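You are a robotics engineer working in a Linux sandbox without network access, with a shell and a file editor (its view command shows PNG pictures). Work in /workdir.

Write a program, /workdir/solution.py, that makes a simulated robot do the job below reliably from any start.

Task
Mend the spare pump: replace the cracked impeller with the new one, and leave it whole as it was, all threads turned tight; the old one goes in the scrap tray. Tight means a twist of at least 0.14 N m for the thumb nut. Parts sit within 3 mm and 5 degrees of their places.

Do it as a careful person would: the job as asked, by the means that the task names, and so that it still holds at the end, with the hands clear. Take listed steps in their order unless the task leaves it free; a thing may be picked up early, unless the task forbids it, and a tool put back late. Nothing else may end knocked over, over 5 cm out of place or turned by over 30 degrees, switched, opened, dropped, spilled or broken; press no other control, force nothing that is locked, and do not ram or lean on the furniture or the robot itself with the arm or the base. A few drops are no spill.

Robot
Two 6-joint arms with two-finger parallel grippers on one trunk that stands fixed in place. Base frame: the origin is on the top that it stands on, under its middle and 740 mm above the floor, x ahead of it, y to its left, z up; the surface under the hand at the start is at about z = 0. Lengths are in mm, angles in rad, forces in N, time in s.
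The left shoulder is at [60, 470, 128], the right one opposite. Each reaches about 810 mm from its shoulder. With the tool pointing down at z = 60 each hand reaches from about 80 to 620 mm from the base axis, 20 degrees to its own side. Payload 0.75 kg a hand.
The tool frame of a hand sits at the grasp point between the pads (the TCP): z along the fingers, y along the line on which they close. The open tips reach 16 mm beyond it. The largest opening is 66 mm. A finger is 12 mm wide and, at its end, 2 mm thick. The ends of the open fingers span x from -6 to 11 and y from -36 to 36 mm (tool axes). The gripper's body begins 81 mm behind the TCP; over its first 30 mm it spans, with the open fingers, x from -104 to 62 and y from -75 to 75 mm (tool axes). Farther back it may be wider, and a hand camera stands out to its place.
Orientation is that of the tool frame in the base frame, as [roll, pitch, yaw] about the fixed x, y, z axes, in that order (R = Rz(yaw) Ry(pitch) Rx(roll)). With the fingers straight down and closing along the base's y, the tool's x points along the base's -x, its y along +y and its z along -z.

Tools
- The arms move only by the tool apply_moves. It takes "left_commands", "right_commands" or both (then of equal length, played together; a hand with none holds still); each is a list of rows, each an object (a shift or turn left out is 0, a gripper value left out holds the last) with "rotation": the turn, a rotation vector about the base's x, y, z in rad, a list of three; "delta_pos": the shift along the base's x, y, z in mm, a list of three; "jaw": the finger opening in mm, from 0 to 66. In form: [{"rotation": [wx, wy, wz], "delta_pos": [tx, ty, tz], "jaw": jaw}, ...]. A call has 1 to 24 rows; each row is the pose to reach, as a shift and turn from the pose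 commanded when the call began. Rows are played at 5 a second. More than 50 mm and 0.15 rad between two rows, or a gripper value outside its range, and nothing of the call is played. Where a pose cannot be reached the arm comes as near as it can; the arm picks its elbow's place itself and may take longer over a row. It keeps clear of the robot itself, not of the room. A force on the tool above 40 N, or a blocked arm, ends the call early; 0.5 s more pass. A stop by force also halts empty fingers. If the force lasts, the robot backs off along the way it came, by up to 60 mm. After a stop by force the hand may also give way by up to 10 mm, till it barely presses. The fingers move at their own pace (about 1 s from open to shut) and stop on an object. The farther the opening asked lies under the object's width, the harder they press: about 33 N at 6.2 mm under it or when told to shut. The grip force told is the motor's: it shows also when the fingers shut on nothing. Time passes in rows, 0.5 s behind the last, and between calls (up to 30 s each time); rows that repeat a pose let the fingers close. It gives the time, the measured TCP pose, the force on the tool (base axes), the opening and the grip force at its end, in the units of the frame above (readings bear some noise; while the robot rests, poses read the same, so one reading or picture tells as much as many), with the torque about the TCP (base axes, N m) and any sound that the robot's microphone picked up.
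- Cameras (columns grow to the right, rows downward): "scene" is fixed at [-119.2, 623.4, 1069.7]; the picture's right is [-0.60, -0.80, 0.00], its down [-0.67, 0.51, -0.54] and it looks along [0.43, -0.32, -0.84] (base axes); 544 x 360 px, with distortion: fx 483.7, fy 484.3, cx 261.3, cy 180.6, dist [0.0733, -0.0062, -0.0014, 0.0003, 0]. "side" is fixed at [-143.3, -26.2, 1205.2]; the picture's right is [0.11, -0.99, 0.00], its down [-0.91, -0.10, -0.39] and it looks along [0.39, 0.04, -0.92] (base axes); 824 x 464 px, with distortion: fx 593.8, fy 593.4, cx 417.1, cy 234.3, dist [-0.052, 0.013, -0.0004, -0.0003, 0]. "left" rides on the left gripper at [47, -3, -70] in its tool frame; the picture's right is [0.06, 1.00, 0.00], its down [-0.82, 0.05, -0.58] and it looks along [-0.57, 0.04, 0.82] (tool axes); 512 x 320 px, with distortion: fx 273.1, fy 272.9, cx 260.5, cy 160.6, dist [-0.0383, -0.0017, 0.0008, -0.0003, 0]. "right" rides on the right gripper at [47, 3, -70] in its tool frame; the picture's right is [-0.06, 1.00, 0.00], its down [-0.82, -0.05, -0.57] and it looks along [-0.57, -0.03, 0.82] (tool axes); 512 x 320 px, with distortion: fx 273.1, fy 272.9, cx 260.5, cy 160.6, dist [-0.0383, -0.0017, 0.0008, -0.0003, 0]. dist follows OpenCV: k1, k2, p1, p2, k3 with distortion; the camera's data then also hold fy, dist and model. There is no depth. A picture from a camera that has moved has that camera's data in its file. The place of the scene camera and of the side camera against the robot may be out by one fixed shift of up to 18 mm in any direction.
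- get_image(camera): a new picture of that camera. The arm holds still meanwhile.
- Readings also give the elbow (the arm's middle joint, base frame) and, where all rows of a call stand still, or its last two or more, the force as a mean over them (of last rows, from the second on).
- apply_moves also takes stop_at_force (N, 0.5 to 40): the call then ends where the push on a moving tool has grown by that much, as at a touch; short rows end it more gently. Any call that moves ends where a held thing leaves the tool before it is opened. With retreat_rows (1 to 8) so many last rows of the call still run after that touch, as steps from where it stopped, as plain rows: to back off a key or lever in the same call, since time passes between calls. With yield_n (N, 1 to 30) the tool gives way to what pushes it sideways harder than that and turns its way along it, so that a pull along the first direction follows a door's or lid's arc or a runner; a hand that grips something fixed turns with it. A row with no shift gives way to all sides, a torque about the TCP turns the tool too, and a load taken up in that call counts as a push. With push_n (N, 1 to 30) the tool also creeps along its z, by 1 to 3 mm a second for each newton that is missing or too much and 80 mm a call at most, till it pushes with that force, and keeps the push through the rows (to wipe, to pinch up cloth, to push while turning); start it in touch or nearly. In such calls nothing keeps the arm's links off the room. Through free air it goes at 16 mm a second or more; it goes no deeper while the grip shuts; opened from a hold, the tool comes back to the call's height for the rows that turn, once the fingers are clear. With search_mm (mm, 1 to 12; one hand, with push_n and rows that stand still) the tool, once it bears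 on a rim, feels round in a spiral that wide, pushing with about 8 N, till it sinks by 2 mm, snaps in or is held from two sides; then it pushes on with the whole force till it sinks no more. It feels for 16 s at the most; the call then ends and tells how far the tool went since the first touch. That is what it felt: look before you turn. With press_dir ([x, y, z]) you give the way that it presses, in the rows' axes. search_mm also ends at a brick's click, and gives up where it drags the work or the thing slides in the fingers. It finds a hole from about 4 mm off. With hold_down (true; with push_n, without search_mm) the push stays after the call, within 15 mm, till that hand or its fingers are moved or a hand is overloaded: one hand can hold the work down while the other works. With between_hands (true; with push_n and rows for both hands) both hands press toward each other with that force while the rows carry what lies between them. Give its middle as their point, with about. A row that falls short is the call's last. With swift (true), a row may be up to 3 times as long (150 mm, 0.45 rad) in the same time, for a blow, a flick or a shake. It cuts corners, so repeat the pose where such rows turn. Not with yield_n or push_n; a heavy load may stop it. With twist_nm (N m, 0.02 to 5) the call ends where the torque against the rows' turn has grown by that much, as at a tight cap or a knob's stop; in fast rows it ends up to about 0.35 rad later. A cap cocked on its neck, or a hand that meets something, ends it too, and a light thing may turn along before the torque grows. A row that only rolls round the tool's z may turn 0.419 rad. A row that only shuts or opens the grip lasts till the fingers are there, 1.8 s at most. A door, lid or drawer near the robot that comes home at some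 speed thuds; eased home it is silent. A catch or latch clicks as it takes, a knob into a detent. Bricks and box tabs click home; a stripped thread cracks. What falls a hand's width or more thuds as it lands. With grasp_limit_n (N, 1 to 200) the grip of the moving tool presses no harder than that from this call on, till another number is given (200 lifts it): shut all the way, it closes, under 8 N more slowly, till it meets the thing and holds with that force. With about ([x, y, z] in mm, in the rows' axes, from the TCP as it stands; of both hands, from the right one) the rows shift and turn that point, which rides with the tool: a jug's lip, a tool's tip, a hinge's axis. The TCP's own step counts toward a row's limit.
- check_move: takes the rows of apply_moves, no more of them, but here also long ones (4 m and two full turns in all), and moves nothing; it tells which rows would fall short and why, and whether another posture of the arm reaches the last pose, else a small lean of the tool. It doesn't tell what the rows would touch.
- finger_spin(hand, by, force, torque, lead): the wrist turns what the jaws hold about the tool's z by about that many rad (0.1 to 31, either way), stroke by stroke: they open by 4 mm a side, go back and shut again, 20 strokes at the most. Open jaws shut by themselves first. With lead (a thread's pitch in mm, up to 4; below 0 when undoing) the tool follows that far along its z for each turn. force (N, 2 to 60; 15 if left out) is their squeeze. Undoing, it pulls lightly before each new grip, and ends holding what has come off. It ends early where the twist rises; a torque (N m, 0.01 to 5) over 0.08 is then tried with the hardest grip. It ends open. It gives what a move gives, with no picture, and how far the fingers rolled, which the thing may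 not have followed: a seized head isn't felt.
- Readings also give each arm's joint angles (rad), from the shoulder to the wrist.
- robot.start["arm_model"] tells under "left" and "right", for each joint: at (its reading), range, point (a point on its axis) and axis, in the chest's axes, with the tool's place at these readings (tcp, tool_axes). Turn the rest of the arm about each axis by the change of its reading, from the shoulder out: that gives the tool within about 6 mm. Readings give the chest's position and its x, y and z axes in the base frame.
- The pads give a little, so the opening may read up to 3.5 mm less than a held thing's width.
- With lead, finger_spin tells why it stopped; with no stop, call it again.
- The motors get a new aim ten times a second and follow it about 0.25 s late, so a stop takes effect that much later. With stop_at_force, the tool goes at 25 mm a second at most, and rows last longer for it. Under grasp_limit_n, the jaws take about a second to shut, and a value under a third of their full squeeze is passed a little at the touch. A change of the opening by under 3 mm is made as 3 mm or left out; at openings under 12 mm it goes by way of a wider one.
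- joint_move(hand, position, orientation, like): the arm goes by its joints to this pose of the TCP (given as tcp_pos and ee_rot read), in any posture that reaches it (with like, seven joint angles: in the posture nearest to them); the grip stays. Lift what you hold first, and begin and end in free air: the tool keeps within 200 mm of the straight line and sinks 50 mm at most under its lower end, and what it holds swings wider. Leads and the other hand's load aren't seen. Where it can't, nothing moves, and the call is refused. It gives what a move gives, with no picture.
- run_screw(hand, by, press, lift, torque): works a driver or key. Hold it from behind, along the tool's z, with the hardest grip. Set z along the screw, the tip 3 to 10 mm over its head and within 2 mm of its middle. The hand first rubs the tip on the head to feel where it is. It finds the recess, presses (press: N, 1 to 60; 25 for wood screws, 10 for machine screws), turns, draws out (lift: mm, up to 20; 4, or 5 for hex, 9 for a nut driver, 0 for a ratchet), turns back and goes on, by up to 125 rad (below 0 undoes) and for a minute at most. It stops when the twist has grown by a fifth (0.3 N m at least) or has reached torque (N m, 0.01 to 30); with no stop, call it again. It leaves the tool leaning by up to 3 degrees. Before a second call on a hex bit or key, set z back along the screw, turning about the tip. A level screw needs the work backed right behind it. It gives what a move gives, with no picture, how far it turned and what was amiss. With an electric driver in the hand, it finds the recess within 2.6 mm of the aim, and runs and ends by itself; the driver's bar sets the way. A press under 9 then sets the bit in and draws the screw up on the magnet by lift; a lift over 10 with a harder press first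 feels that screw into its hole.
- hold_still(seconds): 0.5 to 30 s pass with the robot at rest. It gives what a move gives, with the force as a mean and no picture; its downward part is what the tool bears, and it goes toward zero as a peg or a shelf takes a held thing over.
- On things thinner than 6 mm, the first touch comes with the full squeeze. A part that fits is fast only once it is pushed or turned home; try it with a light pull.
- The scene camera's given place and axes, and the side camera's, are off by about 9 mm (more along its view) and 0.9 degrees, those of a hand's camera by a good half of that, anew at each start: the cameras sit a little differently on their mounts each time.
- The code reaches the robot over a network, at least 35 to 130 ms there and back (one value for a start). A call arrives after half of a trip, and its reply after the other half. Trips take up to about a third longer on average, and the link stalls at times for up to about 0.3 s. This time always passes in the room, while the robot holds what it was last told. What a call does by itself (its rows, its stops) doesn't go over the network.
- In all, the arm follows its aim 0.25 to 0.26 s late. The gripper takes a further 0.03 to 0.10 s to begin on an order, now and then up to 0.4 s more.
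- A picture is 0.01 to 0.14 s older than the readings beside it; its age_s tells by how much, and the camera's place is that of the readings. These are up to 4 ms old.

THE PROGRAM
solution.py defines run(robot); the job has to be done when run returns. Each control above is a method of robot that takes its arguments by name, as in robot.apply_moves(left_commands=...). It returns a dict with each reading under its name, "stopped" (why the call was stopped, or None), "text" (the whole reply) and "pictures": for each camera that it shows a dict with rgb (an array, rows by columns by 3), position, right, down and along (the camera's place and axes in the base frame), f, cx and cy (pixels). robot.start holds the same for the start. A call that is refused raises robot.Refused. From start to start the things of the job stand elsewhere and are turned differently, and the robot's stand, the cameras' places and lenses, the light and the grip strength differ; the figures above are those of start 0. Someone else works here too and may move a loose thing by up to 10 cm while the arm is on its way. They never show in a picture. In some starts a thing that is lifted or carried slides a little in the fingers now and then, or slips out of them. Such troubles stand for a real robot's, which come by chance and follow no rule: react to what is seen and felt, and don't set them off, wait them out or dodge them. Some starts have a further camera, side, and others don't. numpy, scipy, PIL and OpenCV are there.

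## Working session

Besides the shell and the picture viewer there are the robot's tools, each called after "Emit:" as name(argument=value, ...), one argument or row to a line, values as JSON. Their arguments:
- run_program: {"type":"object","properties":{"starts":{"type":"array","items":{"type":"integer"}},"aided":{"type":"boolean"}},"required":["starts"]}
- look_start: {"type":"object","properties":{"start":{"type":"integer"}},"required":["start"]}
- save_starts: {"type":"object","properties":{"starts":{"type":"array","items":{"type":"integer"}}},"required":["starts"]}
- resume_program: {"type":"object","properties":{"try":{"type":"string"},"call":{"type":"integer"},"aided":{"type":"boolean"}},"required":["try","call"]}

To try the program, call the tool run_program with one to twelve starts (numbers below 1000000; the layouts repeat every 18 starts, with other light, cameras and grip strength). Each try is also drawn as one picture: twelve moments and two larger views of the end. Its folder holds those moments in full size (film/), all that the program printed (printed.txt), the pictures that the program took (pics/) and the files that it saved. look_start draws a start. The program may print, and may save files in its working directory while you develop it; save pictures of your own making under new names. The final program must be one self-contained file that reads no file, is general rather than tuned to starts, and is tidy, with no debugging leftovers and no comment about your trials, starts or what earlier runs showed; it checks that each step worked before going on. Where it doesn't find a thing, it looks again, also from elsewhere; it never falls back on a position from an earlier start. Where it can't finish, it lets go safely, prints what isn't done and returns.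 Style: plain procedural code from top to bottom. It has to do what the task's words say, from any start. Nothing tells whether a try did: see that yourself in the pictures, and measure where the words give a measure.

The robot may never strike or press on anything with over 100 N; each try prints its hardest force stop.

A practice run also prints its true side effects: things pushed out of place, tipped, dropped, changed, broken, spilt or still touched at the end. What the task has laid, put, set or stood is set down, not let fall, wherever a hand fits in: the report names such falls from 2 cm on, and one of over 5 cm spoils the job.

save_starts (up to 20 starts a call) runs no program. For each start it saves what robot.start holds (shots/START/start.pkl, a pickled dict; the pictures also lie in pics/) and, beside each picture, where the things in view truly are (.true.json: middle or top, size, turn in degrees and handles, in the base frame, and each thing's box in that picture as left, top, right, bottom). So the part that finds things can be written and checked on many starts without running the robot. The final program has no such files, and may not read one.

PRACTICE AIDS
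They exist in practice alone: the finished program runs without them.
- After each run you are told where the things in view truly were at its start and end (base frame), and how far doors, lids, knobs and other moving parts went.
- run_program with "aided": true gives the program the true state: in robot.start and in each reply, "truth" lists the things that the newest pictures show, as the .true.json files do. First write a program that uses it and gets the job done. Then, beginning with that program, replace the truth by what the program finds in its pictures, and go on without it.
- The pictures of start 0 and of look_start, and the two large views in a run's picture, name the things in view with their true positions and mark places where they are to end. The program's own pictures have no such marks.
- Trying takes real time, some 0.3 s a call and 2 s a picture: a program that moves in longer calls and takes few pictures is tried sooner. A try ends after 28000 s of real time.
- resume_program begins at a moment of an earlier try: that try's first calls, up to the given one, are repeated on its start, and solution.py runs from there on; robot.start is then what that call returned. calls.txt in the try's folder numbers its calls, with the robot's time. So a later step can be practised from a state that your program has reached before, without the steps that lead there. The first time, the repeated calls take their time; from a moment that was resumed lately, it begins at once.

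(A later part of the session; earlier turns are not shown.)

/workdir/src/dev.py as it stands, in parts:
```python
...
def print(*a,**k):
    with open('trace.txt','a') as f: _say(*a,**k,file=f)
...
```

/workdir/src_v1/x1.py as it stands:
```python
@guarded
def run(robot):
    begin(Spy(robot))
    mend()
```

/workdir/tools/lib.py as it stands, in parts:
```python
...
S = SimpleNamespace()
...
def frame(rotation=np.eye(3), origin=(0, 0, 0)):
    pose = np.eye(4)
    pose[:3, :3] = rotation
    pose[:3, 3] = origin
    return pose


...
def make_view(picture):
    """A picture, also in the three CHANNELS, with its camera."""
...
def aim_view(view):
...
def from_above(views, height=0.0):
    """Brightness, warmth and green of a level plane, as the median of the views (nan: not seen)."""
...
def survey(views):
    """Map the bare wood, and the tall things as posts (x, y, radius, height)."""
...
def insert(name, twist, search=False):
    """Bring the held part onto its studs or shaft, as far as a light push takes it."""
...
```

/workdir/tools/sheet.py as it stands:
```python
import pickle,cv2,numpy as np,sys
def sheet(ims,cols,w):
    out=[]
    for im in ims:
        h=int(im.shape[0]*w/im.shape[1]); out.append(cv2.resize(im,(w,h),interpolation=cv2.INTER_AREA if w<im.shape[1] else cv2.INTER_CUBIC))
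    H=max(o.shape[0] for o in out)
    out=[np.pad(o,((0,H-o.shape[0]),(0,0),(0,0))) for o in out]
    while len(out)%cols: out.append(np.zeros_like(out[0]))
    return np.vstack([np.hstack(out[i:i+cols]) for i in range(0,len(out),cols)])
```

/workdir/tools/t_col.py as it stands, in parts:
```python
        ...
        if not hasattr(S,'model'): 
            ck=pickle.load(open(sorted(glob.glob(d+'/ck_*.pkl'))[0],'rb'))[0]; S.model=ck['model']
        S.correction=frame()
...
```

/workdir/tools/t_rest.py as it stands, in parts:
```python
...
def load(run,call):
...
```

```bash
cd /workdir && cat src/20_vision.py src/30_shapes.py
```

```text
# ---------------------------------------------------------------- pictures

# Columns: brightness, red against blue ("warm"), green against both.
CHANNELS = np.array([[1 / 3, 1, -0.5], [1 / 3, 0, 1], [1 / 3, -1, -0.5]], np.float32)


def project(view, points):
    """Pixels of points that are given in the camera's frame."""
    depth = np.maximum(points[..., 2], 1.0)
    x, y = points[..., 0] / depth, points[..., 1] / depth
    k1, k2, p1, p2 = view.dist[:4]
    r2 = np.minimum(x * x + y * y, 2.0)
    k = 1 + k1 * r2 + k2 * r2 * r2
    u = x * k + 2 * p1 * x * y + p2 * (r2 + 2 * x * x)
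    v = y * k + p1 * (r2 + 2 * y * y) + 2 * p2 * x * y
    return np.stack([u, v], -1) * view.focal + view.centre


def pixels(view, points):
    return project(view, apply(inv(view.pose), points))


def sample(image, uv, outside=None):
    """Values of an image at an array of pixels of any shape."""
    flat = uv.reshape(-1, 2).astype(np.float32)
    grid = np.resize(flat, (len(flat) // 1024 + 1, 1024, 2))
    border = cv2.BORDER_REPLICATE if outside is None else cv2.BORDER_CONSTANT
    values = cv2.remap(image, grid, None, cv2.INTER_LINEAR, borderMode=border, borderValue=outside or 0)
    return values.reshape((-1,) + image.shape[2:])[:len(flat)].reshape(uv.shape[:-1] + image.shape[2:])


def make_view(picture):
    """A picture, also in the three CHANNELS, with its camera."""
    rgb = cv2.GaussianBlur(picture["rgb"].astype(np.float32), (0, 0), 0.6) + 25
    axes = np.array([picture["right"], picture["down"], picture["along"]]).T
    return SimpleNamespace(
        rgb=rgb, colour=np.log(rgb) @ CHANNELS,
        pose=frame(turn(rotvec(axes)), picture["position"]),
        focal=np.array([picture["f"], picture.get("fy", picture["f"])]),
        centre=np.array([picture["cx"], picture["cy"]]),
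        dist=np.array(picture.get("dist", np.zeros(5)), float),
        blind=np.pad(np.zeros(np.array(rgb.shape[:2]) - 6, np.float32), 3, constant_values=1))


# ---------------------------------------------------------------- fitting shapes to pictures
# A shape is a list of items (kind, pose, sizes...). "drum" and "block" are solids that hide
# what lies behind them; the other kinds are edges that should show in a picture: a "line", a
# cylinder's "sides", a "ring", its "near" or "far" half, or the half that outlines a "top" or "bottom".

def placed(shape, pose):
    return [(item[0], pose @ item[1]) + item[2:] for item in shape]


def solids(shape):
    return [item for item in shape if item[0] in ("drum", "block")]


def hidden(points, eye, shape):
    """Which of the points the solids of a shape hide from the eye."""
    out = np.zeros(len(points), bool)
    for kind, pose, *size in solids(shape):
        local = inv(pose)
        start = apply(local, eye)
        ray = apply(local, points) - start
        length = norm(ray, axis=1)
        ray = ray / length[:, None] + 1e-9
        if kind == "drum":
            radius, bottom, top = size
            a = ray[:, 0] ** 2 + ray[:, 1] ** 2
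            b = ray[:, :2] @ start[:2]
            root = np.sqrt(np.maximum(b * b - a * (start[:2] @ start[:2] - (radius - 0.15) ** 2), 0))
            ends = (np.array([[bottom + 0.1], [top - 0.1]]) - start[2]) / ray[:, 2]
            enter = np.maximum((-b - root) / a, ends.min(0))
            leave = np.minimum((-b + root) / a, ends.max(0))
        else:
            ends = (np.array([np.add(size[0], 0.1), np.add(size[1], -0.1)])[:, None] - start) / ray
            enter, leave = ends.min(0).max(1), ends.max(0).min(1)
        out |= (leave > np.maximum(enter, 0)) & (enter < length - 0.6)
    return out


def outline(shape, eye):
    """Points along the edges of a shape as seen from the eye, and the edges' directions there."""
    points, directions = [np.zeros((0, 3))], [np.zeros((0, 3))]
    for kind, pose, *size in shape:
        if kind in ("drum", "block"):
            continue
        x, y, z = apply(inv(pose), eye)
        steps = (np.arange(size[-1]) + 0.5) / size[-1]
        if kind == "line":
            start, end = np.array(size[:2], float)
            along = start + steps[:, None] * (end - start)
            way = np.tile((end - start) / norm(end - start), (len(steps), 1))
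        elif kind == "sides":
            radius, bottom, top = size[:3]
            if np.hypot(x, y) < 1.3 * radius:
                continue
            angle = np.repeat(np.arctan2(y, x) + np.array([1, -1]) * np.arccos(radius / np.hypot(x, y)), len(steps))
            along = np.c_[radius * np.cos(angle), radius * np.sin(angle), np.tile(bottom + steps * (top - bottom), 2)]
            way = np.tile([0.0, 0.0, 1.0], (len(angle), 1))
        else:
            radius, height = size[:2]
            angle = 2 * np.pi * steps
            near = x * np.cos(angle) + y * np.sin(angle) > radius
            halves = {"ring": near | ~near, "near": near, "far": ~near,
                      "top": near ^ (z > height), "bottom": near ^ (z < height)}
            angle = angle[halves[kind]]
            along = np.c_[radius * np.cos(angle), radius * np.sin(angle), np.full(len(angle), height)]
            way = np.c_[-np.sin(angle), np.cos(angle), np.zeros(len(angle))]
        points.append(apply(pose, along))
        directions.append(way @ pose[:3, :3].T)
    return np.vstack(points), np.vstack(directions)


def edges_in_view(view, shape, pose, others=()):
    """The edge points of a shape that the camera can see, their pixels and their normals."""
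    to_camera = inv(view.pose) @ pose
    eye = inv(to_camera)[:3, 3]
    points, directions = outline(shape, eye)
    uv = project(view, apply(to_camera, points))
    along = project(view, apply(to_camera, points + 0.1 * directions)) - uv
    normal = along[:, ::-1] * [1, -1] / (norm(along, axis=1)[:, None] + 1e-9)
    seen = sample(view.blind, uv, 1) < 0.1
    seen[seen] = ~hidden(points[seen], eye, list(shape) + placed(others, inv(pose)))
    return points[seen], uv[seen], normal[seen]


def edge_offsets(view, uv, normal, reach):
    """For each point, how far along its normal the picture has steps in colour (inf: none)."""
    steps = np.arange(-reach - 1.5, reach + 1.51, 0.5)
    line = uv[:, None] + normal[:, None] * steps[:, None]
    aside = (normal[:, ::-1] * [1, -1])[:, None]
    profile = np.mean([sample(view.rgb, line + k * aside) for k in (-1, 0, 1)], 0)
    profile = profile / profile.mean(1)[:, None] @ CHANNELS
    slope = norm(profile[:, 4:] - profile[:, :-4], axis=2) / 2
    before, here, after = slope[:, :-2], slope[:, 1:-1], slope[:, 2:]
    peak = (here >= before) & (here > after) & (here > 0.03) & (here > 0.3 * slope.max(1)[:, None])
    offset = steps[3:-3] + 0.25 * (before - after) / np.minimum(before - 2 * here + after, -1e-9)
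    return np.where(peak, offset, np.inf)


def slide_onto_edges(view, shape, pose, reach, others=()):
    """The pose shifted across the view to where the shape's outline meets the most contrast."""
    points, uv, normal = edges_in_view(view, shape, pose, others)
    if len(points) < 10:
        return pose
    keep = slice(None, None, len(points) // 200 + 1)
    grid = np.linspace(-reach, reach, 2 * int(reach / 1.5) + 1)
    moves = np.stack(np.meshgrid(grid, grid), -1).reshape(-1, 2)
    at, across = uv[keep, None] + moves, 1.5 * normal[keep, None]
    smooth = cv2.GaussianBlur(view.colour, (0, 0), 1.0)
    contrast = norm(sample(smooth, at + across) - sample(smooth, at - across), axis=2)
    best = moves[(np.minimum(contrast, 0.3) * (1 - sample(view.blind, at, 1))).mean(0).argmax()]
    depth = np.median(apply(inv(view.pose) @ pose, points)[:, 2])
    return shift(*view.pose[:3, :2] @ (best * depth / view.focal)) @ pose


def fit_shape(view, shape, pose, slack, others=(), reaches=(6, 4, 3, 2), prior=None):
    """Fit a shape's pose to the picture's edges, held to the prior by the six slacks.

    Returns the pose and the share of the shape's visible edges that the picture shows.
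    """
    prior = pose if prior is None else prior
    stiffness = 1 / np.square(slack)
    to_camera = inv(view.pose)
    for reach in reaches:
        points, uv, normal = edges_in_view(view, shape, pose, others)
        if len(points) < 12:
            return pose, 0.0
        offsets = edge_offsets(view, uv, normal, reach)
        for _ in range(4):
            now = project(view, apply(to_camera @ pose, points))
            gaps = offsets - ((now - uv) * normal).sum(1)[:, None]
            gap = np.clip(gaps[np.arange(len(gaps)), np.abs(gaps).argmin(1)], -99, 99)
            weight = (np.abs(gap) < reach) / (1 + (3 * gap / reach) ** 2)
            slope = np.stack([((project(view, apply(to_camera @ pose @ nudge(e), points)) - now) * normal).sum(1)
                              for e in np.eye(6) * 1e-4], 1) / 1e-4
            off = inv(prior) @ pose
            pull = stiffness * np.r_[rotvec(off), off[:3, 3]]
            pose = pose @ nudge(np.linalg.solve(slope.T @ (slope * weight[:, None]) + np.diag(stiffness),
                                                slope.T @ (weight * gap) - pull))
    return pose, float(np.mean(np.abs(gap) < 1.0))


# ---------------------------------------------------------------- the shapes of the things

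def stud_pose(index, height=0.0):
    return spin(STUD_ANGLES[index]) @ shift(STUD_CIRCLE, 0, height)


def stand_shape():
    here = frame()
    shape = [("drum", here, 57.5, 75, DECK), ("block", here, (-50, -30, 17), (30, 30, 72)),
             ("far", here, 57.5, DECK, 100), ("near", here, 57.5, 75, 100),
             ("ring", here, 34.07, DECK, 60), ("ring", here, 31.3, DECK, 60)]
    for index in range(3):
        stud = stud_pose(index)
        shape += [("drum", stud, 2.3, DECK, 132), ("sides", stud, 2.34, 86, 120, 10), ("near", stud, 2.34, DECK, 8),
                  ("sides", stud, 2.5, 125, 131, 3), ("far", stud, 2.5, 131.8, 8)]
    for quarter in range(4):
        side = spin(quarter * np.pi / 2)
        shape += [("line", side, (74.6, -73, 17), (74.6, 73, 17), 24),
                  ("ring", side @ shift(61.7, 61.7), 4.2, 19.5, 12)]
    return shape


def housing_shape():
    here = frame()
    outlet = frame(turn([0, -np.pi / 2, 0]), (0, 0, 17))
    shape = [("drum", here, 35, 0, 39.3), ("drum", here, 12.1, 39, 67.8), ("drum", outlet, 11, 0, 63),
             ("ring", here, 35, 38.8, 60), ("near", here, 35, 0, 60), ("sides", here, 35, 3, 37, 8),
             ("ring", here, 9.3, 67.8, 24), ("sides", outlet, 10.6, 38, 54, 6)]
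    for index in range(3):
        boss = stud_pose(index)
        shape += [("drum", boss, 7.82, 0, 40.1), ("block", boss, (-16, -3, 0), (-4, 3, 38)),
                  ("sides", boss, 7.82, 3, 38, 8), ("near", boss, 7.82, 0, 16), ("far", boss, 7.82, 40.1, 20),
                  ("ring", boss, 3.6, 40.1, 10)]
    return shape


def nut_shape(lying=False):
    here = frame()
    shape = [("drum", here, 10.33, 6.6, 15.2), ("drum", here, 6.7, 0, 7),
             ("top", here, 10.33, 15, 48), ("bottom", here, 10.33, 6.6, 48), ("sides", here, 10.33, 7.3, 14.3, 4),
             ("ring", here, 2.6, 16, 16), ("ring", here, 2.6, 0, 16)]
    return shape + [("bottom", here, 6.7, 0, 30), ("sides", here, 6.7, 0.7, 4.5, 3)] * lying


def cap_shape(lying=False):
    here = frame()
    return [("drum", here, 7.58, 0, 10.5), ("bottom", here, 7.58, 0, 56), ("sides", here, 7.58, 1, 9.5, 6 + 4 * lying),
            ("top", here, 6.2, 12, 48) if lying else ("top", here, 7.58, 10, 56)]


def impeller_shape():
    here = frame()
    shape = [("drum", here, 25, 0, 3), ("far", here, 25, 3, 60), ("near", here, 25, 0.8, 60),
             ("drum", here, 8.4, 0, 21.5), ("ring", here, 8.4, 21.5, 30), ("sides", here, 8.4, 13, 20, 4)]
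    for quarter in range(4):
        vane = spin(quarter * np.pi / 2)
        shape += [("block", vane, (8, -1.17, 1), (25, 1.17, 12.7)), ("line", vane, (3, -2.4, 22), (3, 2.4, 22), 4)]
        shape += [("line", vane, (10, side, 12.7), (24, side, 12.7), 6) for side in (-1.17, 1.17)]
    return shape


# For each part: its seat on the pump, its size and symmetry; the TCP's height over its underside in the grip, its
# width there and the opening to come with; how far over its seat it meets its stud or shaft, how far over it
# a light push leaves it, and the push that takes it home. The small parts may come to lie at one of their tilts
# (angle, height of the point that is meant for the pads).
IMPELLER = dict(shape=impeller_shape(), seat=shift(z=85), radius=25, height=22, symmetry=4,
                grip=30, width=15.3, jaw=30, entry=28.5, rest=17.5, push=35, tilts=[])
CAP = dict(shape=cap_shape(), seat=shift(z=107.6), radius=8, height=12, symmetry=60,
           grip=17.5, width=13.7, jaw=28, entry=5.9, rest=1.5, push=30,
           lying=cap_shape(True), middle=6, bored=False, tilts=[(np.pi / 2, 7.6), (np.pi, 6)])
HOUSING = dict(shape=housing_shape(), seat=shift(z=DECK), radius=62, height=68, symmetry=1,
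               grip=63, width=22.7, jaw=38, entry=49.5, rest=1.5, push=13, tilts=[])
NUT = dict(shape=nut_shape(), radius=11, height=16, symmetry=60,
           grip=22, width=19.4, jaw=31, entry=8.8, rest=THREAD, push=10,
           lying=nut_shape(True), middle=11, bored=True, tilts=[(0.88, 12.1), (np.pi / 2, 10.3), (np.pi, 5)])
NUTS = ["first nut", "second nut", "third nut"]
PARTS = {name: SimpleNamespace(**values) for name, values in [
    ("old impeller", IMPELLER), ("new impeller", IMPELLER), ("cap", CAP), ("housing", HOUSING),
    *[(name, dict(NUT, seat=stud_pose(index, NUT_SEAT))) for index, name in enumerate(NUTS)]]}
STAND = stand_shape()


def pump_shape(without=None):
    """The stand with the parts that are on it now."""
    return STAND + [item for name, pose in S.fitted.items() if name != without for item in placed(PARTS[name].shape, pose)]


def finger_corners(opening, side):
    """Corners of a finger's outline from the hand camera: outer edge, tip and far edge."""
    corners = np.array([(15.1, 15.4, -15), (9.1, 1.6, TIP), (9.1, 0, TIP), (-0.8, -0.1, TIP), (-12, 3, -15)])
    return (corners + [0, opening / 2, 0]) * [1, side, 1]
```

```bash
cd /workdir && cat src/50_calib.py; cat src/dev.py src/x0.py src/x1.py src/x2.py; cat build.sh
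```

```text
# ---------------------------------------------------------------- calibration

def calibrate_mount(views, stated):
    """Where the camera sits on the hand, from the outline of the fingers in its pictures."""
    def finger_edges(view, mount):
        points, normals = [], []
        for side in (-1, 1):
            corners = finger_corners(view.opening, side)
            for start, end, count in zip(corners, corners[1:], (24, 1, 8, 24)):
                points.append(start + (np.arange(count)[:, None] + 1) / (count + 1) * (end - start))
                way = np.diff(project(view, apply(inv(mount), [start, end])), axis=0)[0]
                normals.append(np.tile(side * np.array([-way[1], way[0]]) / norm(way), (count, 1)))
        return apply(inv(mount), np.vstack(points)), np.vstack(normals)

    across = np.arange(-12, 12.1, 1.0)
    moves = np.stack(np.meshgrid(across, across, 2 * across), -1).reshape(-1, 3)
    score = 0
    for view in views:
        points, normals = finger_edges(view, stated)
        uv = project(view, points - moves[:, None])
        bright = cv2.GaussianBlur(view.colour[..., 0], (0, 0), 1.5)
        score = score + np.clip(sample(bright, uv + 2 * normals) - sample(bright, uv - 2 * normals), -0.5, 0.5).mean(1)
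    six = np.r_[0, 0, 0, moves[score.argmax()]]
    for reach in (6, 3, 2):
        seen = []
        for view in views:
            points, normals = finger_edges(view, stated @ nudge(six))
            steps = np.arange(-reach - 1, reach + 1.01, 0.25)
            line = project(view, points)[:, None] + normals[:, None] * steps[:, None]
            profile = np.exp(sample(view.colour[..., 0], line))
            rise = profile[:, 8:] - profile[:, :-8]
            edge = line[np.arange(len(line)), rise.argmax(1) + 4]
            seen.append((view, edge, normals, (rise.max(1) > 15) & (sample(view.blind, edge, 1) < 0.1)))

        def gaps(six):
            mount = stated @ nudge(six)
            return np.concatenate([six[:3] / 0.01] + [
                ((project(view, finger_edges(view, mount)[0]) - edge) * normals).sum(1)[good]
                for view, edge, normals, good in seen])

        fit = least_squares(gaps, six, loss="cauchy", f_scale=reach / 4, x_scale=[0.01] * 3 + [1] * 3)
        six = fit.x
    if np.mean(np.abs(fit.fun) < 1) < 0.7:
        raise Failed("the hand camera does not show the fingers clearly")
    return stated @ nudge(six)


def calibrate_arm():
    """Fit the joints' offsets and the pump's place to all sightings of the pump so far."""
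    def gaps(values):
        pump = shift(*values[6:8]) @ spin(values[8])
        out = [values[:6] / [0.02, 0.02, 0.02, 0.06, 0.06, 0.06]]
        for joints, camera in S.sightings:
            error = difference(pump @ camera @ shift(z=100), arm(joints + values[:6])[0] @ S.mount @ shift(z=100))
            out.append(error / ([0.004] * 3 + [0.8] * 3))
        return np.concatenate(out)

    fit = least_squares(gaps, np.r_[S.offsets, S.pump[:2, 3], heading(S.pump)], loss="soft_l1",
                        x_scale=[0.01] * 6 + [1, 1, 0.01])
    S.offsets, S.pump, S.correction = fit.x[:6], shift(*fit.x[6:8]) @ spin(fit.x[8]), frame()
    return fit.fun[6:].reshape(-1, 6)


def fit_pump(view, pose, turn_slack, shift_slack, reach, others=()):
    """Fit the pump to a picture; the slacks are taken about a point at the housing's top."""
    pivot = shift(z=120)
    shape = placed(pump_shape(), inv(pivot))
    start = slide_onto_edges(view, shape, pose @ pivot, reach, others)
    reaches = (10, 8, 6, 4, 3, 2) if reach > 15 else (5, 3, 2)
    found, share = fit_shape(view, shape, start, [turn_slack] * 3 + [shift_slack] * 3, others, reaches, pose @ pivot)
    return found @ inv(pivot), share


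def rings(radii, heights, count=24):
    angle = np.arange(count) * 2 * np.pi / count
    return np.array([(r * np.cos(a), r * np.sin(a), z) for r in radii for z in heights for a in angle])


def fixed_views():
    """The pictures of the fixed cameras at the start."""
    pictures = S.robot.start["pictures"]
    return {camera: make_view(pictures[camera]) for camera in ("side", "scene") if camera in pictures}


def wood_colour(view):
    warm = view.colour[..., 1]
    return np.median(view.colour[(warm > 0.45) & (warm < 1.0)], 0)


def pump_candidates(view):
    """Places where a picture has a white body on a dark disc amid wood, with scores, the best first."""
    bright, warm = view.colour[..., 0], view.colour[..., 1]
    wood_bright, wood_warm = wood_colour(view)[:2]
    plain = np.clip((wood_warm - warm - 0.05) / 0.25, 0, 1)
    light = np.clip((bright - wood_bright + 0.65) / 0.3, 0, 1)
    maps = [(plain * light).astype(np.float32), (plain * (1 - light)).astype(np.float32), (1 - plain).astype(np.float32)]
    surfaces = [np.vstack([rings((20, 30), (123,)), rings((36,), (95, 110))]),
                np.vstack([rings((44, 52), (84,)), rings((58,), (79,))]), rings((78, 95), (18,))]
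    scored = []
    for x in np.arange(0, 600, 80.0):
        for y in np.arange(-400, 700, 80.0):
            patch = np.stack(np.meshgrid(x + np.arange(0, 80, 4.0), y + np.arange(0, 80, 4.0), [0.0]), -1).reshape(-1, 3)
            score = 1
            for image, points in zip(maps, surfaces):
                points = points[~hidden(points, view.pose[:3, 3] - patch.mean(0), pump_shape())]
                uv = pixels(view, patch[:, None] + points)
                clear = 1 - sample(view.blind, uv, 1)
                score = score * (sample(image, uv) * clear).sum(1) / np.maximum(clear.sum(1), 0.7 * len(points) + 1)
            scored.append((score.max(), patch[score.argmax()]))
    best = []
    for score, place in sorted(scored, key=lambda entry: -entry[0]):
        if score > 0.2 and all(norm(place - other) > 60 for _, other in best):
            best.append((score, place))
    return best[:3]


def recognise_pump(view):
    """The pump's pose in a picture whose camera pose is known only roughly, or None."""
    best, best_share = None, 0.62
    for _, place in pump_candidates(view):
        sight = place + [0, 0, 110] - view.pose[:3, 3]
        trials = [shift(*(place + sight / norm(sight) * along)) @ spin(yaw)
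                  for along in (0, -18, 18) for yaw in np.arange(0, 2 * np.pi, np.pi / 12)]
        rough = [fit_shape(view, placed(pump_shape(), shift(z=-110)), pose @ shift(z=110), [0.1] * 3 + [20] * 3,
                           reaches=(10, 6, 3)) for pose in trials]
        for pose, _ in sorted(rough, key=lambda trial: -trial[1])[:4]:
            pose, share = fit_pump(view, pose @ shift(z=-110), 0.1, 20, 16)
            if share > best_share and pose[2, 2] > 0.97 and abs(apply(pose, [0, 0, 110])[2] - 110) < 45:
                best, best_share = pose, share
        if best is not None:
            break
    return best


def viewpoint(target, yaw, height):
    """A pose of the hand from which the target shows just ahead of the fingertips."""
    back = 0.36 * (height + 70 - target[2]) - 47
    return hand_down([target[0] - back * np.cos(yaw), target[1] - back * np.sin(yaw), height], yaw)


def find_pump(start):
    """Find the pump with the fixed cameras, then with the hand's, and calibrate on it."""
    stated = inv(hand()) @ make_view(start["pictures"]["left"]).pose
    guesses = [guess for view in fixed_views().values() for guess in pump_candidates(view)]
    places = [place for _, place in sorted(guesses, key=lambda guess: -guess[0])[:2]]
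    places += [np.array([x, y, 0.0]) for x in (200, 330) for y in (130, 280, -20)]
    high = max(hand()[2, 3], 310)
    for place in places:
        goal = viewpoint(place + [0, 0, 100], outward(place) + 0.6, high)
        if joints_for(goal) is None or norm(goal[:2, 3]) < 150:
            continue
        go(goal)
        if S.mount is None:
            set_jaw(30)
            narrow = look()
            set_jaw(66)
            S.mount = calibrate_mount([make_finger_view(start), narrow, look()], stated)
        view = look()
        pose = recognise_pump(view)
        if pose is not None:
            break
    else:
        raise Failed("the pump was not found")
    S.pump = shift(*apply(pose, [0, 0, 110])[:2]) @ spin(heading(pose))
    S.sightings = [(view.joints, inv(pose) @ view.pose)]
    calibrate_arm()
    views = [view]
    for turn_by, height in ((1.5, 290), (2.6, 240), (0.0, 210), (-1.2, 290), (-2.5, 240)):
        centre = apply(S.pump, [0, 0, 100])
        go(viewpoint(centre, outward(centre) + turn_by, height))
        views.append(look())
        pose, share = fit_pump(views[-1], S.pump, 0.03, 8, 24)
        if share > 0.62:
            S.sightings.append((S.joints, inv(pose) @ views[-1].pose))
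            calibrate_arm()
    if len(S.sightings) < 4:
        raise Failed("the pump does not show clearly enough to calibrate on")
    return [aim_view(view) for view in views]


def make_finger_view(start):
    view = make_view(start["pictures"]["left"])
    view.opening = start["left_opening"]
    return view


def sight_pump():
    """Look at the pump and correct the hand's pose by it. Returns the picture."""
    view = look()
    for reach in (6, 20):
        pose, share = fit_pump(view, S.pump, 0.004, 2.0, reach, held_shape())
        if share > 0.55:
            S.correction = S.at_pump = S.pump @ inv(pose) @ S.correction
            return aim_view(view)
    raise Failed("the pump does not show where it was")


def begin(robot):
    """Set up the state, and take the right hand out of the way."""
    start = robot.start
    S.robot, S.model, S.chest = robot, start["arm_model"]["left"], start["chest position"]
    S.shoulder = np.array(S.model["point"][0][:2])
    S.limits = np.array(S.model["range"])[JOINTS] + [0.1, -0.1]
    S.offsets, S.correction, S.at_pump, S.mount, S.held = np.zeros(6), frame(), frame(), None, None
    S.seats, S.places, S.tray, S.idle = {name: item.seat for name, item in PARTS.items()}, {}, None, []
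    S.fitted = {name: seat for name, seat in S.seats.items() if name != "new impeller"}
    read(start)
    S.sag, S.aim = SAG, S.joints + SAG
    away = np.array([260, -470, 325]) - start["right_tcp_pos"]
    if away[1] < -50:
        read(robot.apply_moves(right_commands=[{"delta_pos": (away * k / 16).tolist()} for k in range(1, 17)]))


# ================================================================ DEV
import pickle, time as _time, os, traceback
np.set_printoptions(precision=2, suppress=True, linewidth=200)
DEV=SimpleNamespace(n=0,calls=0,log=[],truth={},verbose=True)
_say=print
def print(*a,**k):
    with open('trace.txt','a') as f: _say(*a,**k,file=f)
class Spy:
    def __init__(s,robot): s._r=robot; s.start=robot.start; s.Refused=robot.Refused
    def __getattr__(s,name):
        f=getattr(s._r,name)
        def g(**kw):
            r=f(**kw); DEV.calls+=1
            if name=='get_image': DEV.pic=r['pictures'][kw['camera']]
            if r.get('truth') is not None: DEV.truth=r['truth']
            extra=[l for l in r['text'].split('\n') if not l.startswith(('time:','left_','right_','chest','taken','left joints allow'))]
            extra=[l for l in extra if 'changed by as much as was asked' not in l and not l.startswith('stops so far')]
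            if extra: print('   #%d'%DEV.calls,name,'|',' / '.join(extra))
            return r
        return g
def truth(*names):
    for t in DEV.truth:
        if any(n in t['name'] for n in names): print('   TRUE',t['name'],t.get('centre'),'yaw',t['yaw'],'tilt',t.get('tilt'),t.get('foot_top_z'))
def status(tag=''):
    h=hand(); r=S.reply
    print('   #%d t%.0f'%(DEV.calls,r['time']),tag,'hand',apply(inv(S.pump),h[:3,3]),'lean',np.degrees(h[:2,2]),'yaw%.1f'%np.degrees(hand_yaw(h)),'F',r['left_force'],'Tz',r['left_ft_torque'][2],'jaw',r['left_opening'],'lead',difference(true_pose(S.aim),h)[3:].round(1))
def state(): return {k:v for k,v in vars(S).items() if k not in('robot',)}
def checkpoint(name):
    pickle.dump((state(),DEV.calls),open('ck_%s.pkl'%name,'wb')); print('CK',name,end=' ')
def restore(robot,path):
    st,DEV.calls=pickle.load(open(path,'rb')); vars(S).update(st); S.robot=Spy(robot)
    if 'left_opening' in robot.start: read(robot.start)
    import json,glob
    from PIL import Image
    S.robot.start=dict(robot.start,pictures={},left_tcp_pos=[300,400,310])
    for f in glob.glob(os.path.dirname(path)+'/pics/000_*.png'):
        S.robot.start['pictures'][f.split('_')[-1][:-4]]=dict(json.load(open(f[:-4]+'.json')),rgb=np.array(Image.open(f).convert('RGB')))
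    if 'aim' not in st: S.aim=S.joints+SAG; S.sag=SAG; S.fallen=set()
_look=look
def look():
    v=_look(); v.call=DEV.calls
    DEV.log.append(dict(call=DEV.calls,pic=DEV.pic,state=pickle.loads(pickle.dumps({k:x for k,x in state().items() if k not in('reply','sightings','model','room','views','posts')})),fits=[],truth=DEV.truth))
    return v
_fit_shape=fit_shape
def fit_shape(view,shape,pose,slack,others=(),reaches=(6,4,3,2),prior=None):
    p,q=_fit_shape(view,shape,pose,slack,others,reaches,prior)
    if DEV.log and getattr(view,'call',None)==DEV.log[-1]['call'] and reaches[-1]<=2:
        DEV.log[-1]['fits'].append((q,edges_in_view(view,shape,p,others)[1].astype(np.float32),inv(view.pose)@p))
    return p,q
_fit_pump=fit_pump
def fit_pump(view,pose,*a,**k):
    p,q=_fit_pump(view,pose,*a,**k); d=difference(p@shift(z=120),pose@shift(z=120))
    if DEV.verbose: print('   #%d pump fit %.2f'%(DEV.calls,q),np.degrees(d[:3]),d[3:])
    return p,q
def finish():
    pickle.dump(DEV.log,open('log.pkl','wb'))
def guarded(f):
    def run(robot):
        DEV.log=[]; DEV.calls=0
        try: f(robot)
        except Exception as e: print(traceback.format_exc()); _say('EXC at',DEV.calls,repr(e))
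        finish()
    return run
def _trace(name,show=lambda r:'',ck=False):
    f=globals()[name]
    def g(*a,**k):
        if ck:
            checkpoint('%d'%DEV.calls); print('==',name,*[x for x in a if isinstance(x,str)],S.held or '')
            if name=='find_again': print('SLIP',a[0],'at',(hand()@S.grip)[:3,3],'rel',(inv(S.pump)@hand()@S.grip)[:2,3])
        r=f(*a,**k)
        if not ck: status('%s%s %s'%(name,tuple(np.round(x,2).item() for x in a if isinstance(x,(int,float))),show(r)))
        return r
    globals()[name]=g
for _n in ('unscrew','park','pull_off','scrap','push_on','screw_on','tighten','find_again','put_right','let_go'): _trace(_n,ck=True)
for _n in ('line_up','roll'): _trace(_n,lambda r:r or '')
for _n in ('lower_to','grasp','feel_down','comes_off'): _trace(_n,lambda r:np.round(float(r),1))
def _quiet(name,show):
    f=globals()[name]
    def g(*a,**k):
        r=f(*a,**k)
        if not DEV.mute: print('   #%d'%DEV.calls,name,*show(r,*a))
        return r
    globals()[name]=g
_quiet('fit_grip',lambda r,v:(S.held,'share %.2f'%r,S.grip[:3,3],'tilt',np.degrees(S.grip[:2,2]),'yaw %.1f'%np.degrees(heading(inv(S.grip)))))
_quiet('fit_resting',lambda r,v,n,p,*a:(n,'share %.2f'%r[1],r[0][:3,3],'moved',middle_of(n,r[0])-middle_of(n,p[0]),'tilt %.0f yaw %.1f'%(np.degrees(tilt_of(r[0])),np.degrees(heading(r[0])))))
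_quiet('on_seat',lambda r,n:(n,'rise',r,'shares',np.array([f[0] for f in DEV.log[-1]['fits']])))
_quiet('tray_in',lambda r,v:(len(v),None if r is None else (r[:2,3],'%.0f'%np.degrees(heading(r)))))

DEV.mute=False
_lp=likely_places
def likely_places(*a):
    DEV.mute=True; r=_lp(*a); DEV.mute=False; print('   likely',a[1],[p[:2] for p in r[:4]]); return r
_quiet('yellow_places',lambda r,n:('yellow',[p[:2].tolist() for p in r]))
_quiet('way_to_shift',lambda r,n:(np.array(r),))
_fi=Failed.__init__
def _finit(s,*a):
    _fi(s,*a)
    if not isinstance(s,Slipped): print('   #%d FAILED'%DEV.calls,*a,'<-',' '.join(f.name for f in traceback.extract_stack()[-7:-1] if f.name!='g'))
Failed.__init__=_finit
_run=run
@guarded
def run(robot):
    _run(Spy(robot))
import re
@guarded
def run(robot):
    restore(robot,'/workdir/runs/051_start19/ck_461.pkl')
    DEV.verbose=False; S.correction=frame()
    travel(hand_at([40,200,260],0),30)
    base=arm(S.aim)[0]
    def rows(poses):
        out=[]
        for p in poses:
            d=difference(arm(joints_at(p))[0],base); out.append({'rotation':d[:3].tolist(),'delta_pos':d[3:].tolist()})
        return out
    for slant in (0,0.78):
      for tw in (0,1.0,1.57,2.3):
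        line=''
        for y in (60,75,90,105,120,140):
            zs=list(np.arange(260,21,-14))
            poses=[slanted(hand_at([0,y,z],tw),slant) for z in zs]
            try: r=robot.check_move(left_commands=rows(poses))
            except Exception as e: line+=' %d:X'%y; continue
            m=re.search(r'fall short: rows? (\d+)',r['text'])
            z=zs[int(m.group(1))-1] if m else 22
            line+=' %d:%s(%.0f)'%(y,z if m else 'ok',clearance(np.array([0,y,z]),tw,np.array(S.posts),slant))
        print('slant',slant,'twist',tw,line)
#!/bin/bash
# usage: build.sh [experiment file]
cd /workdir
if [ -z "$1" ]; then cat src/[0-9]*.py > solution.py; else cat src/[0-9]*.py src/dev.py src/x0.py $1 > solution.py; fi
cat src/[0-9]*.py > tools/lib.py
python3 -m py_compile solution.py
```

```bash
cd /workdir && ls runs/059_start27 | head -50; ls runs/059_start27/pics | tail -50; cat tools/show.py
```

```text
calls.txt
ck_136.pkl
ck_148.pkl
ck_207.pkl
ck_21.pkl
ck_219.pkl
ck_237.pkl
ck_250.pkl
ck_265.pkl
ck_278.pkl
ck_297.pkl
ck_330.pkl
ck_384.pkl
ck_416.pkl
ck_419.pkl
ck_434.pkl
ck_437.pkl
ck_451.pkl
ck_64.pkl
ck_76.pkl
film
film.png
log.pkl
pics
printed.txt
solution.py
trace.txt
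374_left.json
374_left.png
377_left.json
377_left.png
382_left.json
382_left.png
395_left.json
395_left.png
399_left.json
399_left.png
411_left.json
411_left.png
430_left.json
430_left.png
435_left.json
435_left.png
441_left.json
441_left.png
448_left.json
448_left.png
451_left.json
451_left.png
455_side.json
455_side.png
456_scene.json
456_scene.png
458_side.json
458_side.png
459_scene.json
459_scene.png
470_left.json
470_left.png
475_side.json
475_side.png
476_scene.json
476_scene.png
478_side.json
478_side.png
479_scene.json
479_scene.png
488_left.json
488_left.png
492_side.json
492_side.png
493_scene.json
493_scene.png
495_side.json
495_side.png
496_scene.json
496_scene.png
"""show.py RUN out cols zoom crop(x0,y0,x1,y1|-) calls... : pictures with fit overlays"""
import sys,pickle; sys.path.insert(0,'/workdir/tools')
from sheet import *
run,out,cols,z,crop=sys.argv[1:6]; z=float(z)
L=pickle.load(open(f'/workdir/runs/{run}/log.pkl','rb')); ims=[]
for c in sys.argv[6:]:
    raw=c.endswith('r'); c=int(c.rstrip('r'))
    l=min(L,key=lambda l:abs(l['call']-c))
    im=cv2.resize(l['pic']['rgb'][:,:,::-1],None,fx=z,fy=z,interpolation=cv2.INTER_CUBIC)
    if not raw:
      for (q,uv,_),col in zip(l['fits'][::-1][:3],[(0,255,0),(255,0,255),(255,255,0)]):
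        for u in uv: cv2.circle(im,tuple(int(v) for v in np.round(((u+0.5)*z-0.5)*16)),14,col,-1,cv2.LINE_AA,4)
    if crop!='-':
        x0,y0,x1,y1=[int(int(v)*z) for v in crop.split(',')]; im=im[y0:y1,x0:x1].copy()
    cv2.putText(im,'#%d '%l['call']+' '.join('%.2f'%f[0] for f in l['fits'][-4:]),(5,im.shape[0]-8),0,0.6,(0,255,255),2); ims.append(im)
cv2.imwrite(f'/workdir/view/{out}.png',sheet(ims,int(cols),ims[0].shape[1]))
```

```bash
cd /workdir && python3 -c "
import cv2,numpy as np
d='runs/059_start27/pics/'
a=[cv2.imread(d+f) for f in ('000_side.png','455_side.png','458_side.png','000_scene.png','456_scene.png','459_scene.png')]
a=[cv2.resize(x,(660,int(660*x.shape[0]/x.shape[1]))) for x in a]
cv2.imwrite('view/out.png',np.vstack([np.hstack(a[:3]),np.hstack(a[3:])]))
"; cat runs/059_start27/printed.txt | tail -30
```

```text
(no output)
```

View /workdir/view/out.png

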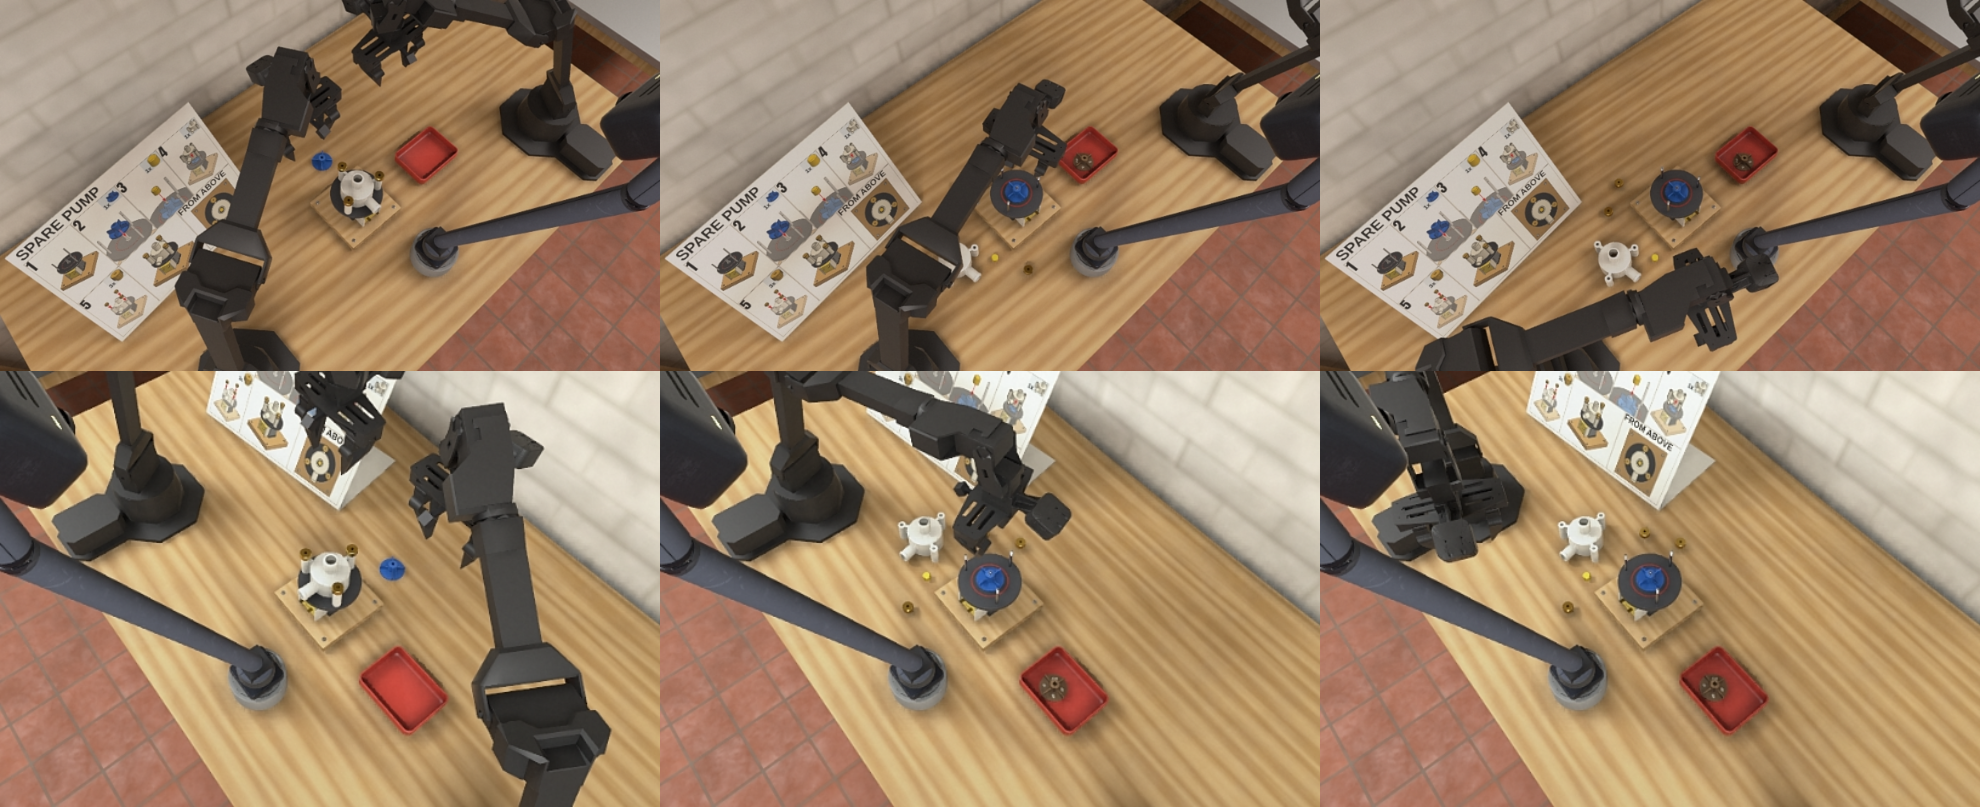

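```bash
cd /workdir && cat > tools/sv.py <<'EOF'
import sys,pickle,glob,re; sys.path.insert(0,'/workdir/tools')
from lib import *
import lib
from sheet import sheet
ims=[]
for d in sorted(glob.glob('/workdir/runs/%s_start*'%sys.argv[1])):
    L=pickle.load(open(d+'/log.pkl','rb'))
    cks=sorted(glob.glob(d+'/ck_*.pkl'),key=lambda f:int(re.findall(r'ck_(\d+)',f)[0]))
    st,n=pickle.load(open(cks[0],'rb')); vars(S).update(st)
    S.correction=frame()
    views=[]
    for l in L:
        if l['call']<n and 'pump' in l['state'] or (l['call']<n and l['state']['mount'] is not None):
            v=make_view(l['pic']); v.joints=l['state']['joints']; v.opening=l['state']['opening']; v.held=[]; views.append(aim_view(v))
    views=views[:6]
    survey(views)
    b=from_above(views)[0]
    im=np.clip((np.nan_to_num(b,nan=3)-3)*90,0,255).astype(np.uint8); im=cv2.cvtColor(im,cv2.COLOR_GRAY2BGR)
    im[S.room>0,0]//=3
    for x,y,r,h in S.posts:
        if h in(40,270): cv2.circle(im,(int((y+400)/4),int((x+120)/4)),0,(0,0,255) if h==40 else (255,0,0),-1)
    im=cv2.resize(im[::-1,::-1],None,fx=1.6,fy=1.6,interpolation=cv2.INTER_NEAREST)
    cv2.putText(im,d[-7:],(5,20),0,0.6,(0,255,255),2); ims.append(im)
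cv2.imwrite('/workdir/view/out.png',sheet(ims,4,ims[0].shape[1]))
EOF
./build.sh src/x1.py; OMP_NUM_THREADS=1 python3 tools/sv.py 059; python3 - <<'EOF'
import json,glob
for s in range(18):
    for f in sorted(glob.glob('/workdir/shots/%d/pics/*scene.true.json'%s))[:1]:
        t=json.load(open(f))
        t=t if isinstance(t,list) else t.get('things',t)
        print(s,[(x['name'][:10],x.get('centre'),x.get('size'),x.get('yaw')) for x in t if 'leaf' in x['name'] or 'sheet' in x['name'] or 'card' in x['name']])
EOF
```

```text
0 [('leaflet', [554.0, 503.0, 133.0], [420.0, 193.0, 265.0], -94.0)]
1 [('leaflet', [316.0, 569.0, 133.0], [420.0, 193.0, 265.0], -93.0)]
2 [('leaflet', [491.0, 420.0, 133.0], [420.0, 193.0, 265.0], -94.0)]
3 [('leaflet', [471.0, 595.0, 133.0], [420.0, 193.0, 265.0], -92.0)]
4 [('leaflet', [548.0, 417.0, 133.0], [420.0, 193.0, 265.0], -88.0)]
5 [('leaflet', [392.0, 472.0, 133.0], [420.0, 193.0, 265.0], -71.0)]
6 [('leaflet', [508.0, 426.0, 133.0], [420.0, 193.0, 265.0], -87.0)]
7 [('leaflet', [502.0, 441.0, 133.0], [420.0, 193.0, 265.0], -82.0)]
8 [('leaflet', [397.0, 334.0, 133.0], [420.0, 193.0, 265.0], -90.0)]
9 [('leaflet', [419.0, 428.0, 133.0], [420.0, 193.0, 265.0], -82.0)]
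10 [('leaflet', [542.0, 437.0, 133.0], [420.0, 193.0, 265.0], -83.0)]
11 [('leaflet', [528.0, 390.0, 133.0], [420.0, 193.0, 265.0], -98.0)]
12 [('leaflet', [418.0, 410.0, 133.0], [420.0, 193.0, 265.0], -81.0)]
13 [('leaflet', [387.0, 385.0, 133.0], [420.0, 193.0, 265.0], -77.0)]
14 [('leaflet', [390.0, 364.0, 133.0], [420.0, 193.0, 265.0], -96.0)]
15 [('leaflet', [417.0, 418.0, 133.0], [420.0, 193.0, 265.0], -93.0)]
16 [('leaflet', [433.0, 344.0, 133.0], [420.0, 193.0, 265.0], -98.0)]
17 [('leaflet', [385.0, 322.0, 133.0], [420.0, 193.0, 265.0], -95.0)]
```

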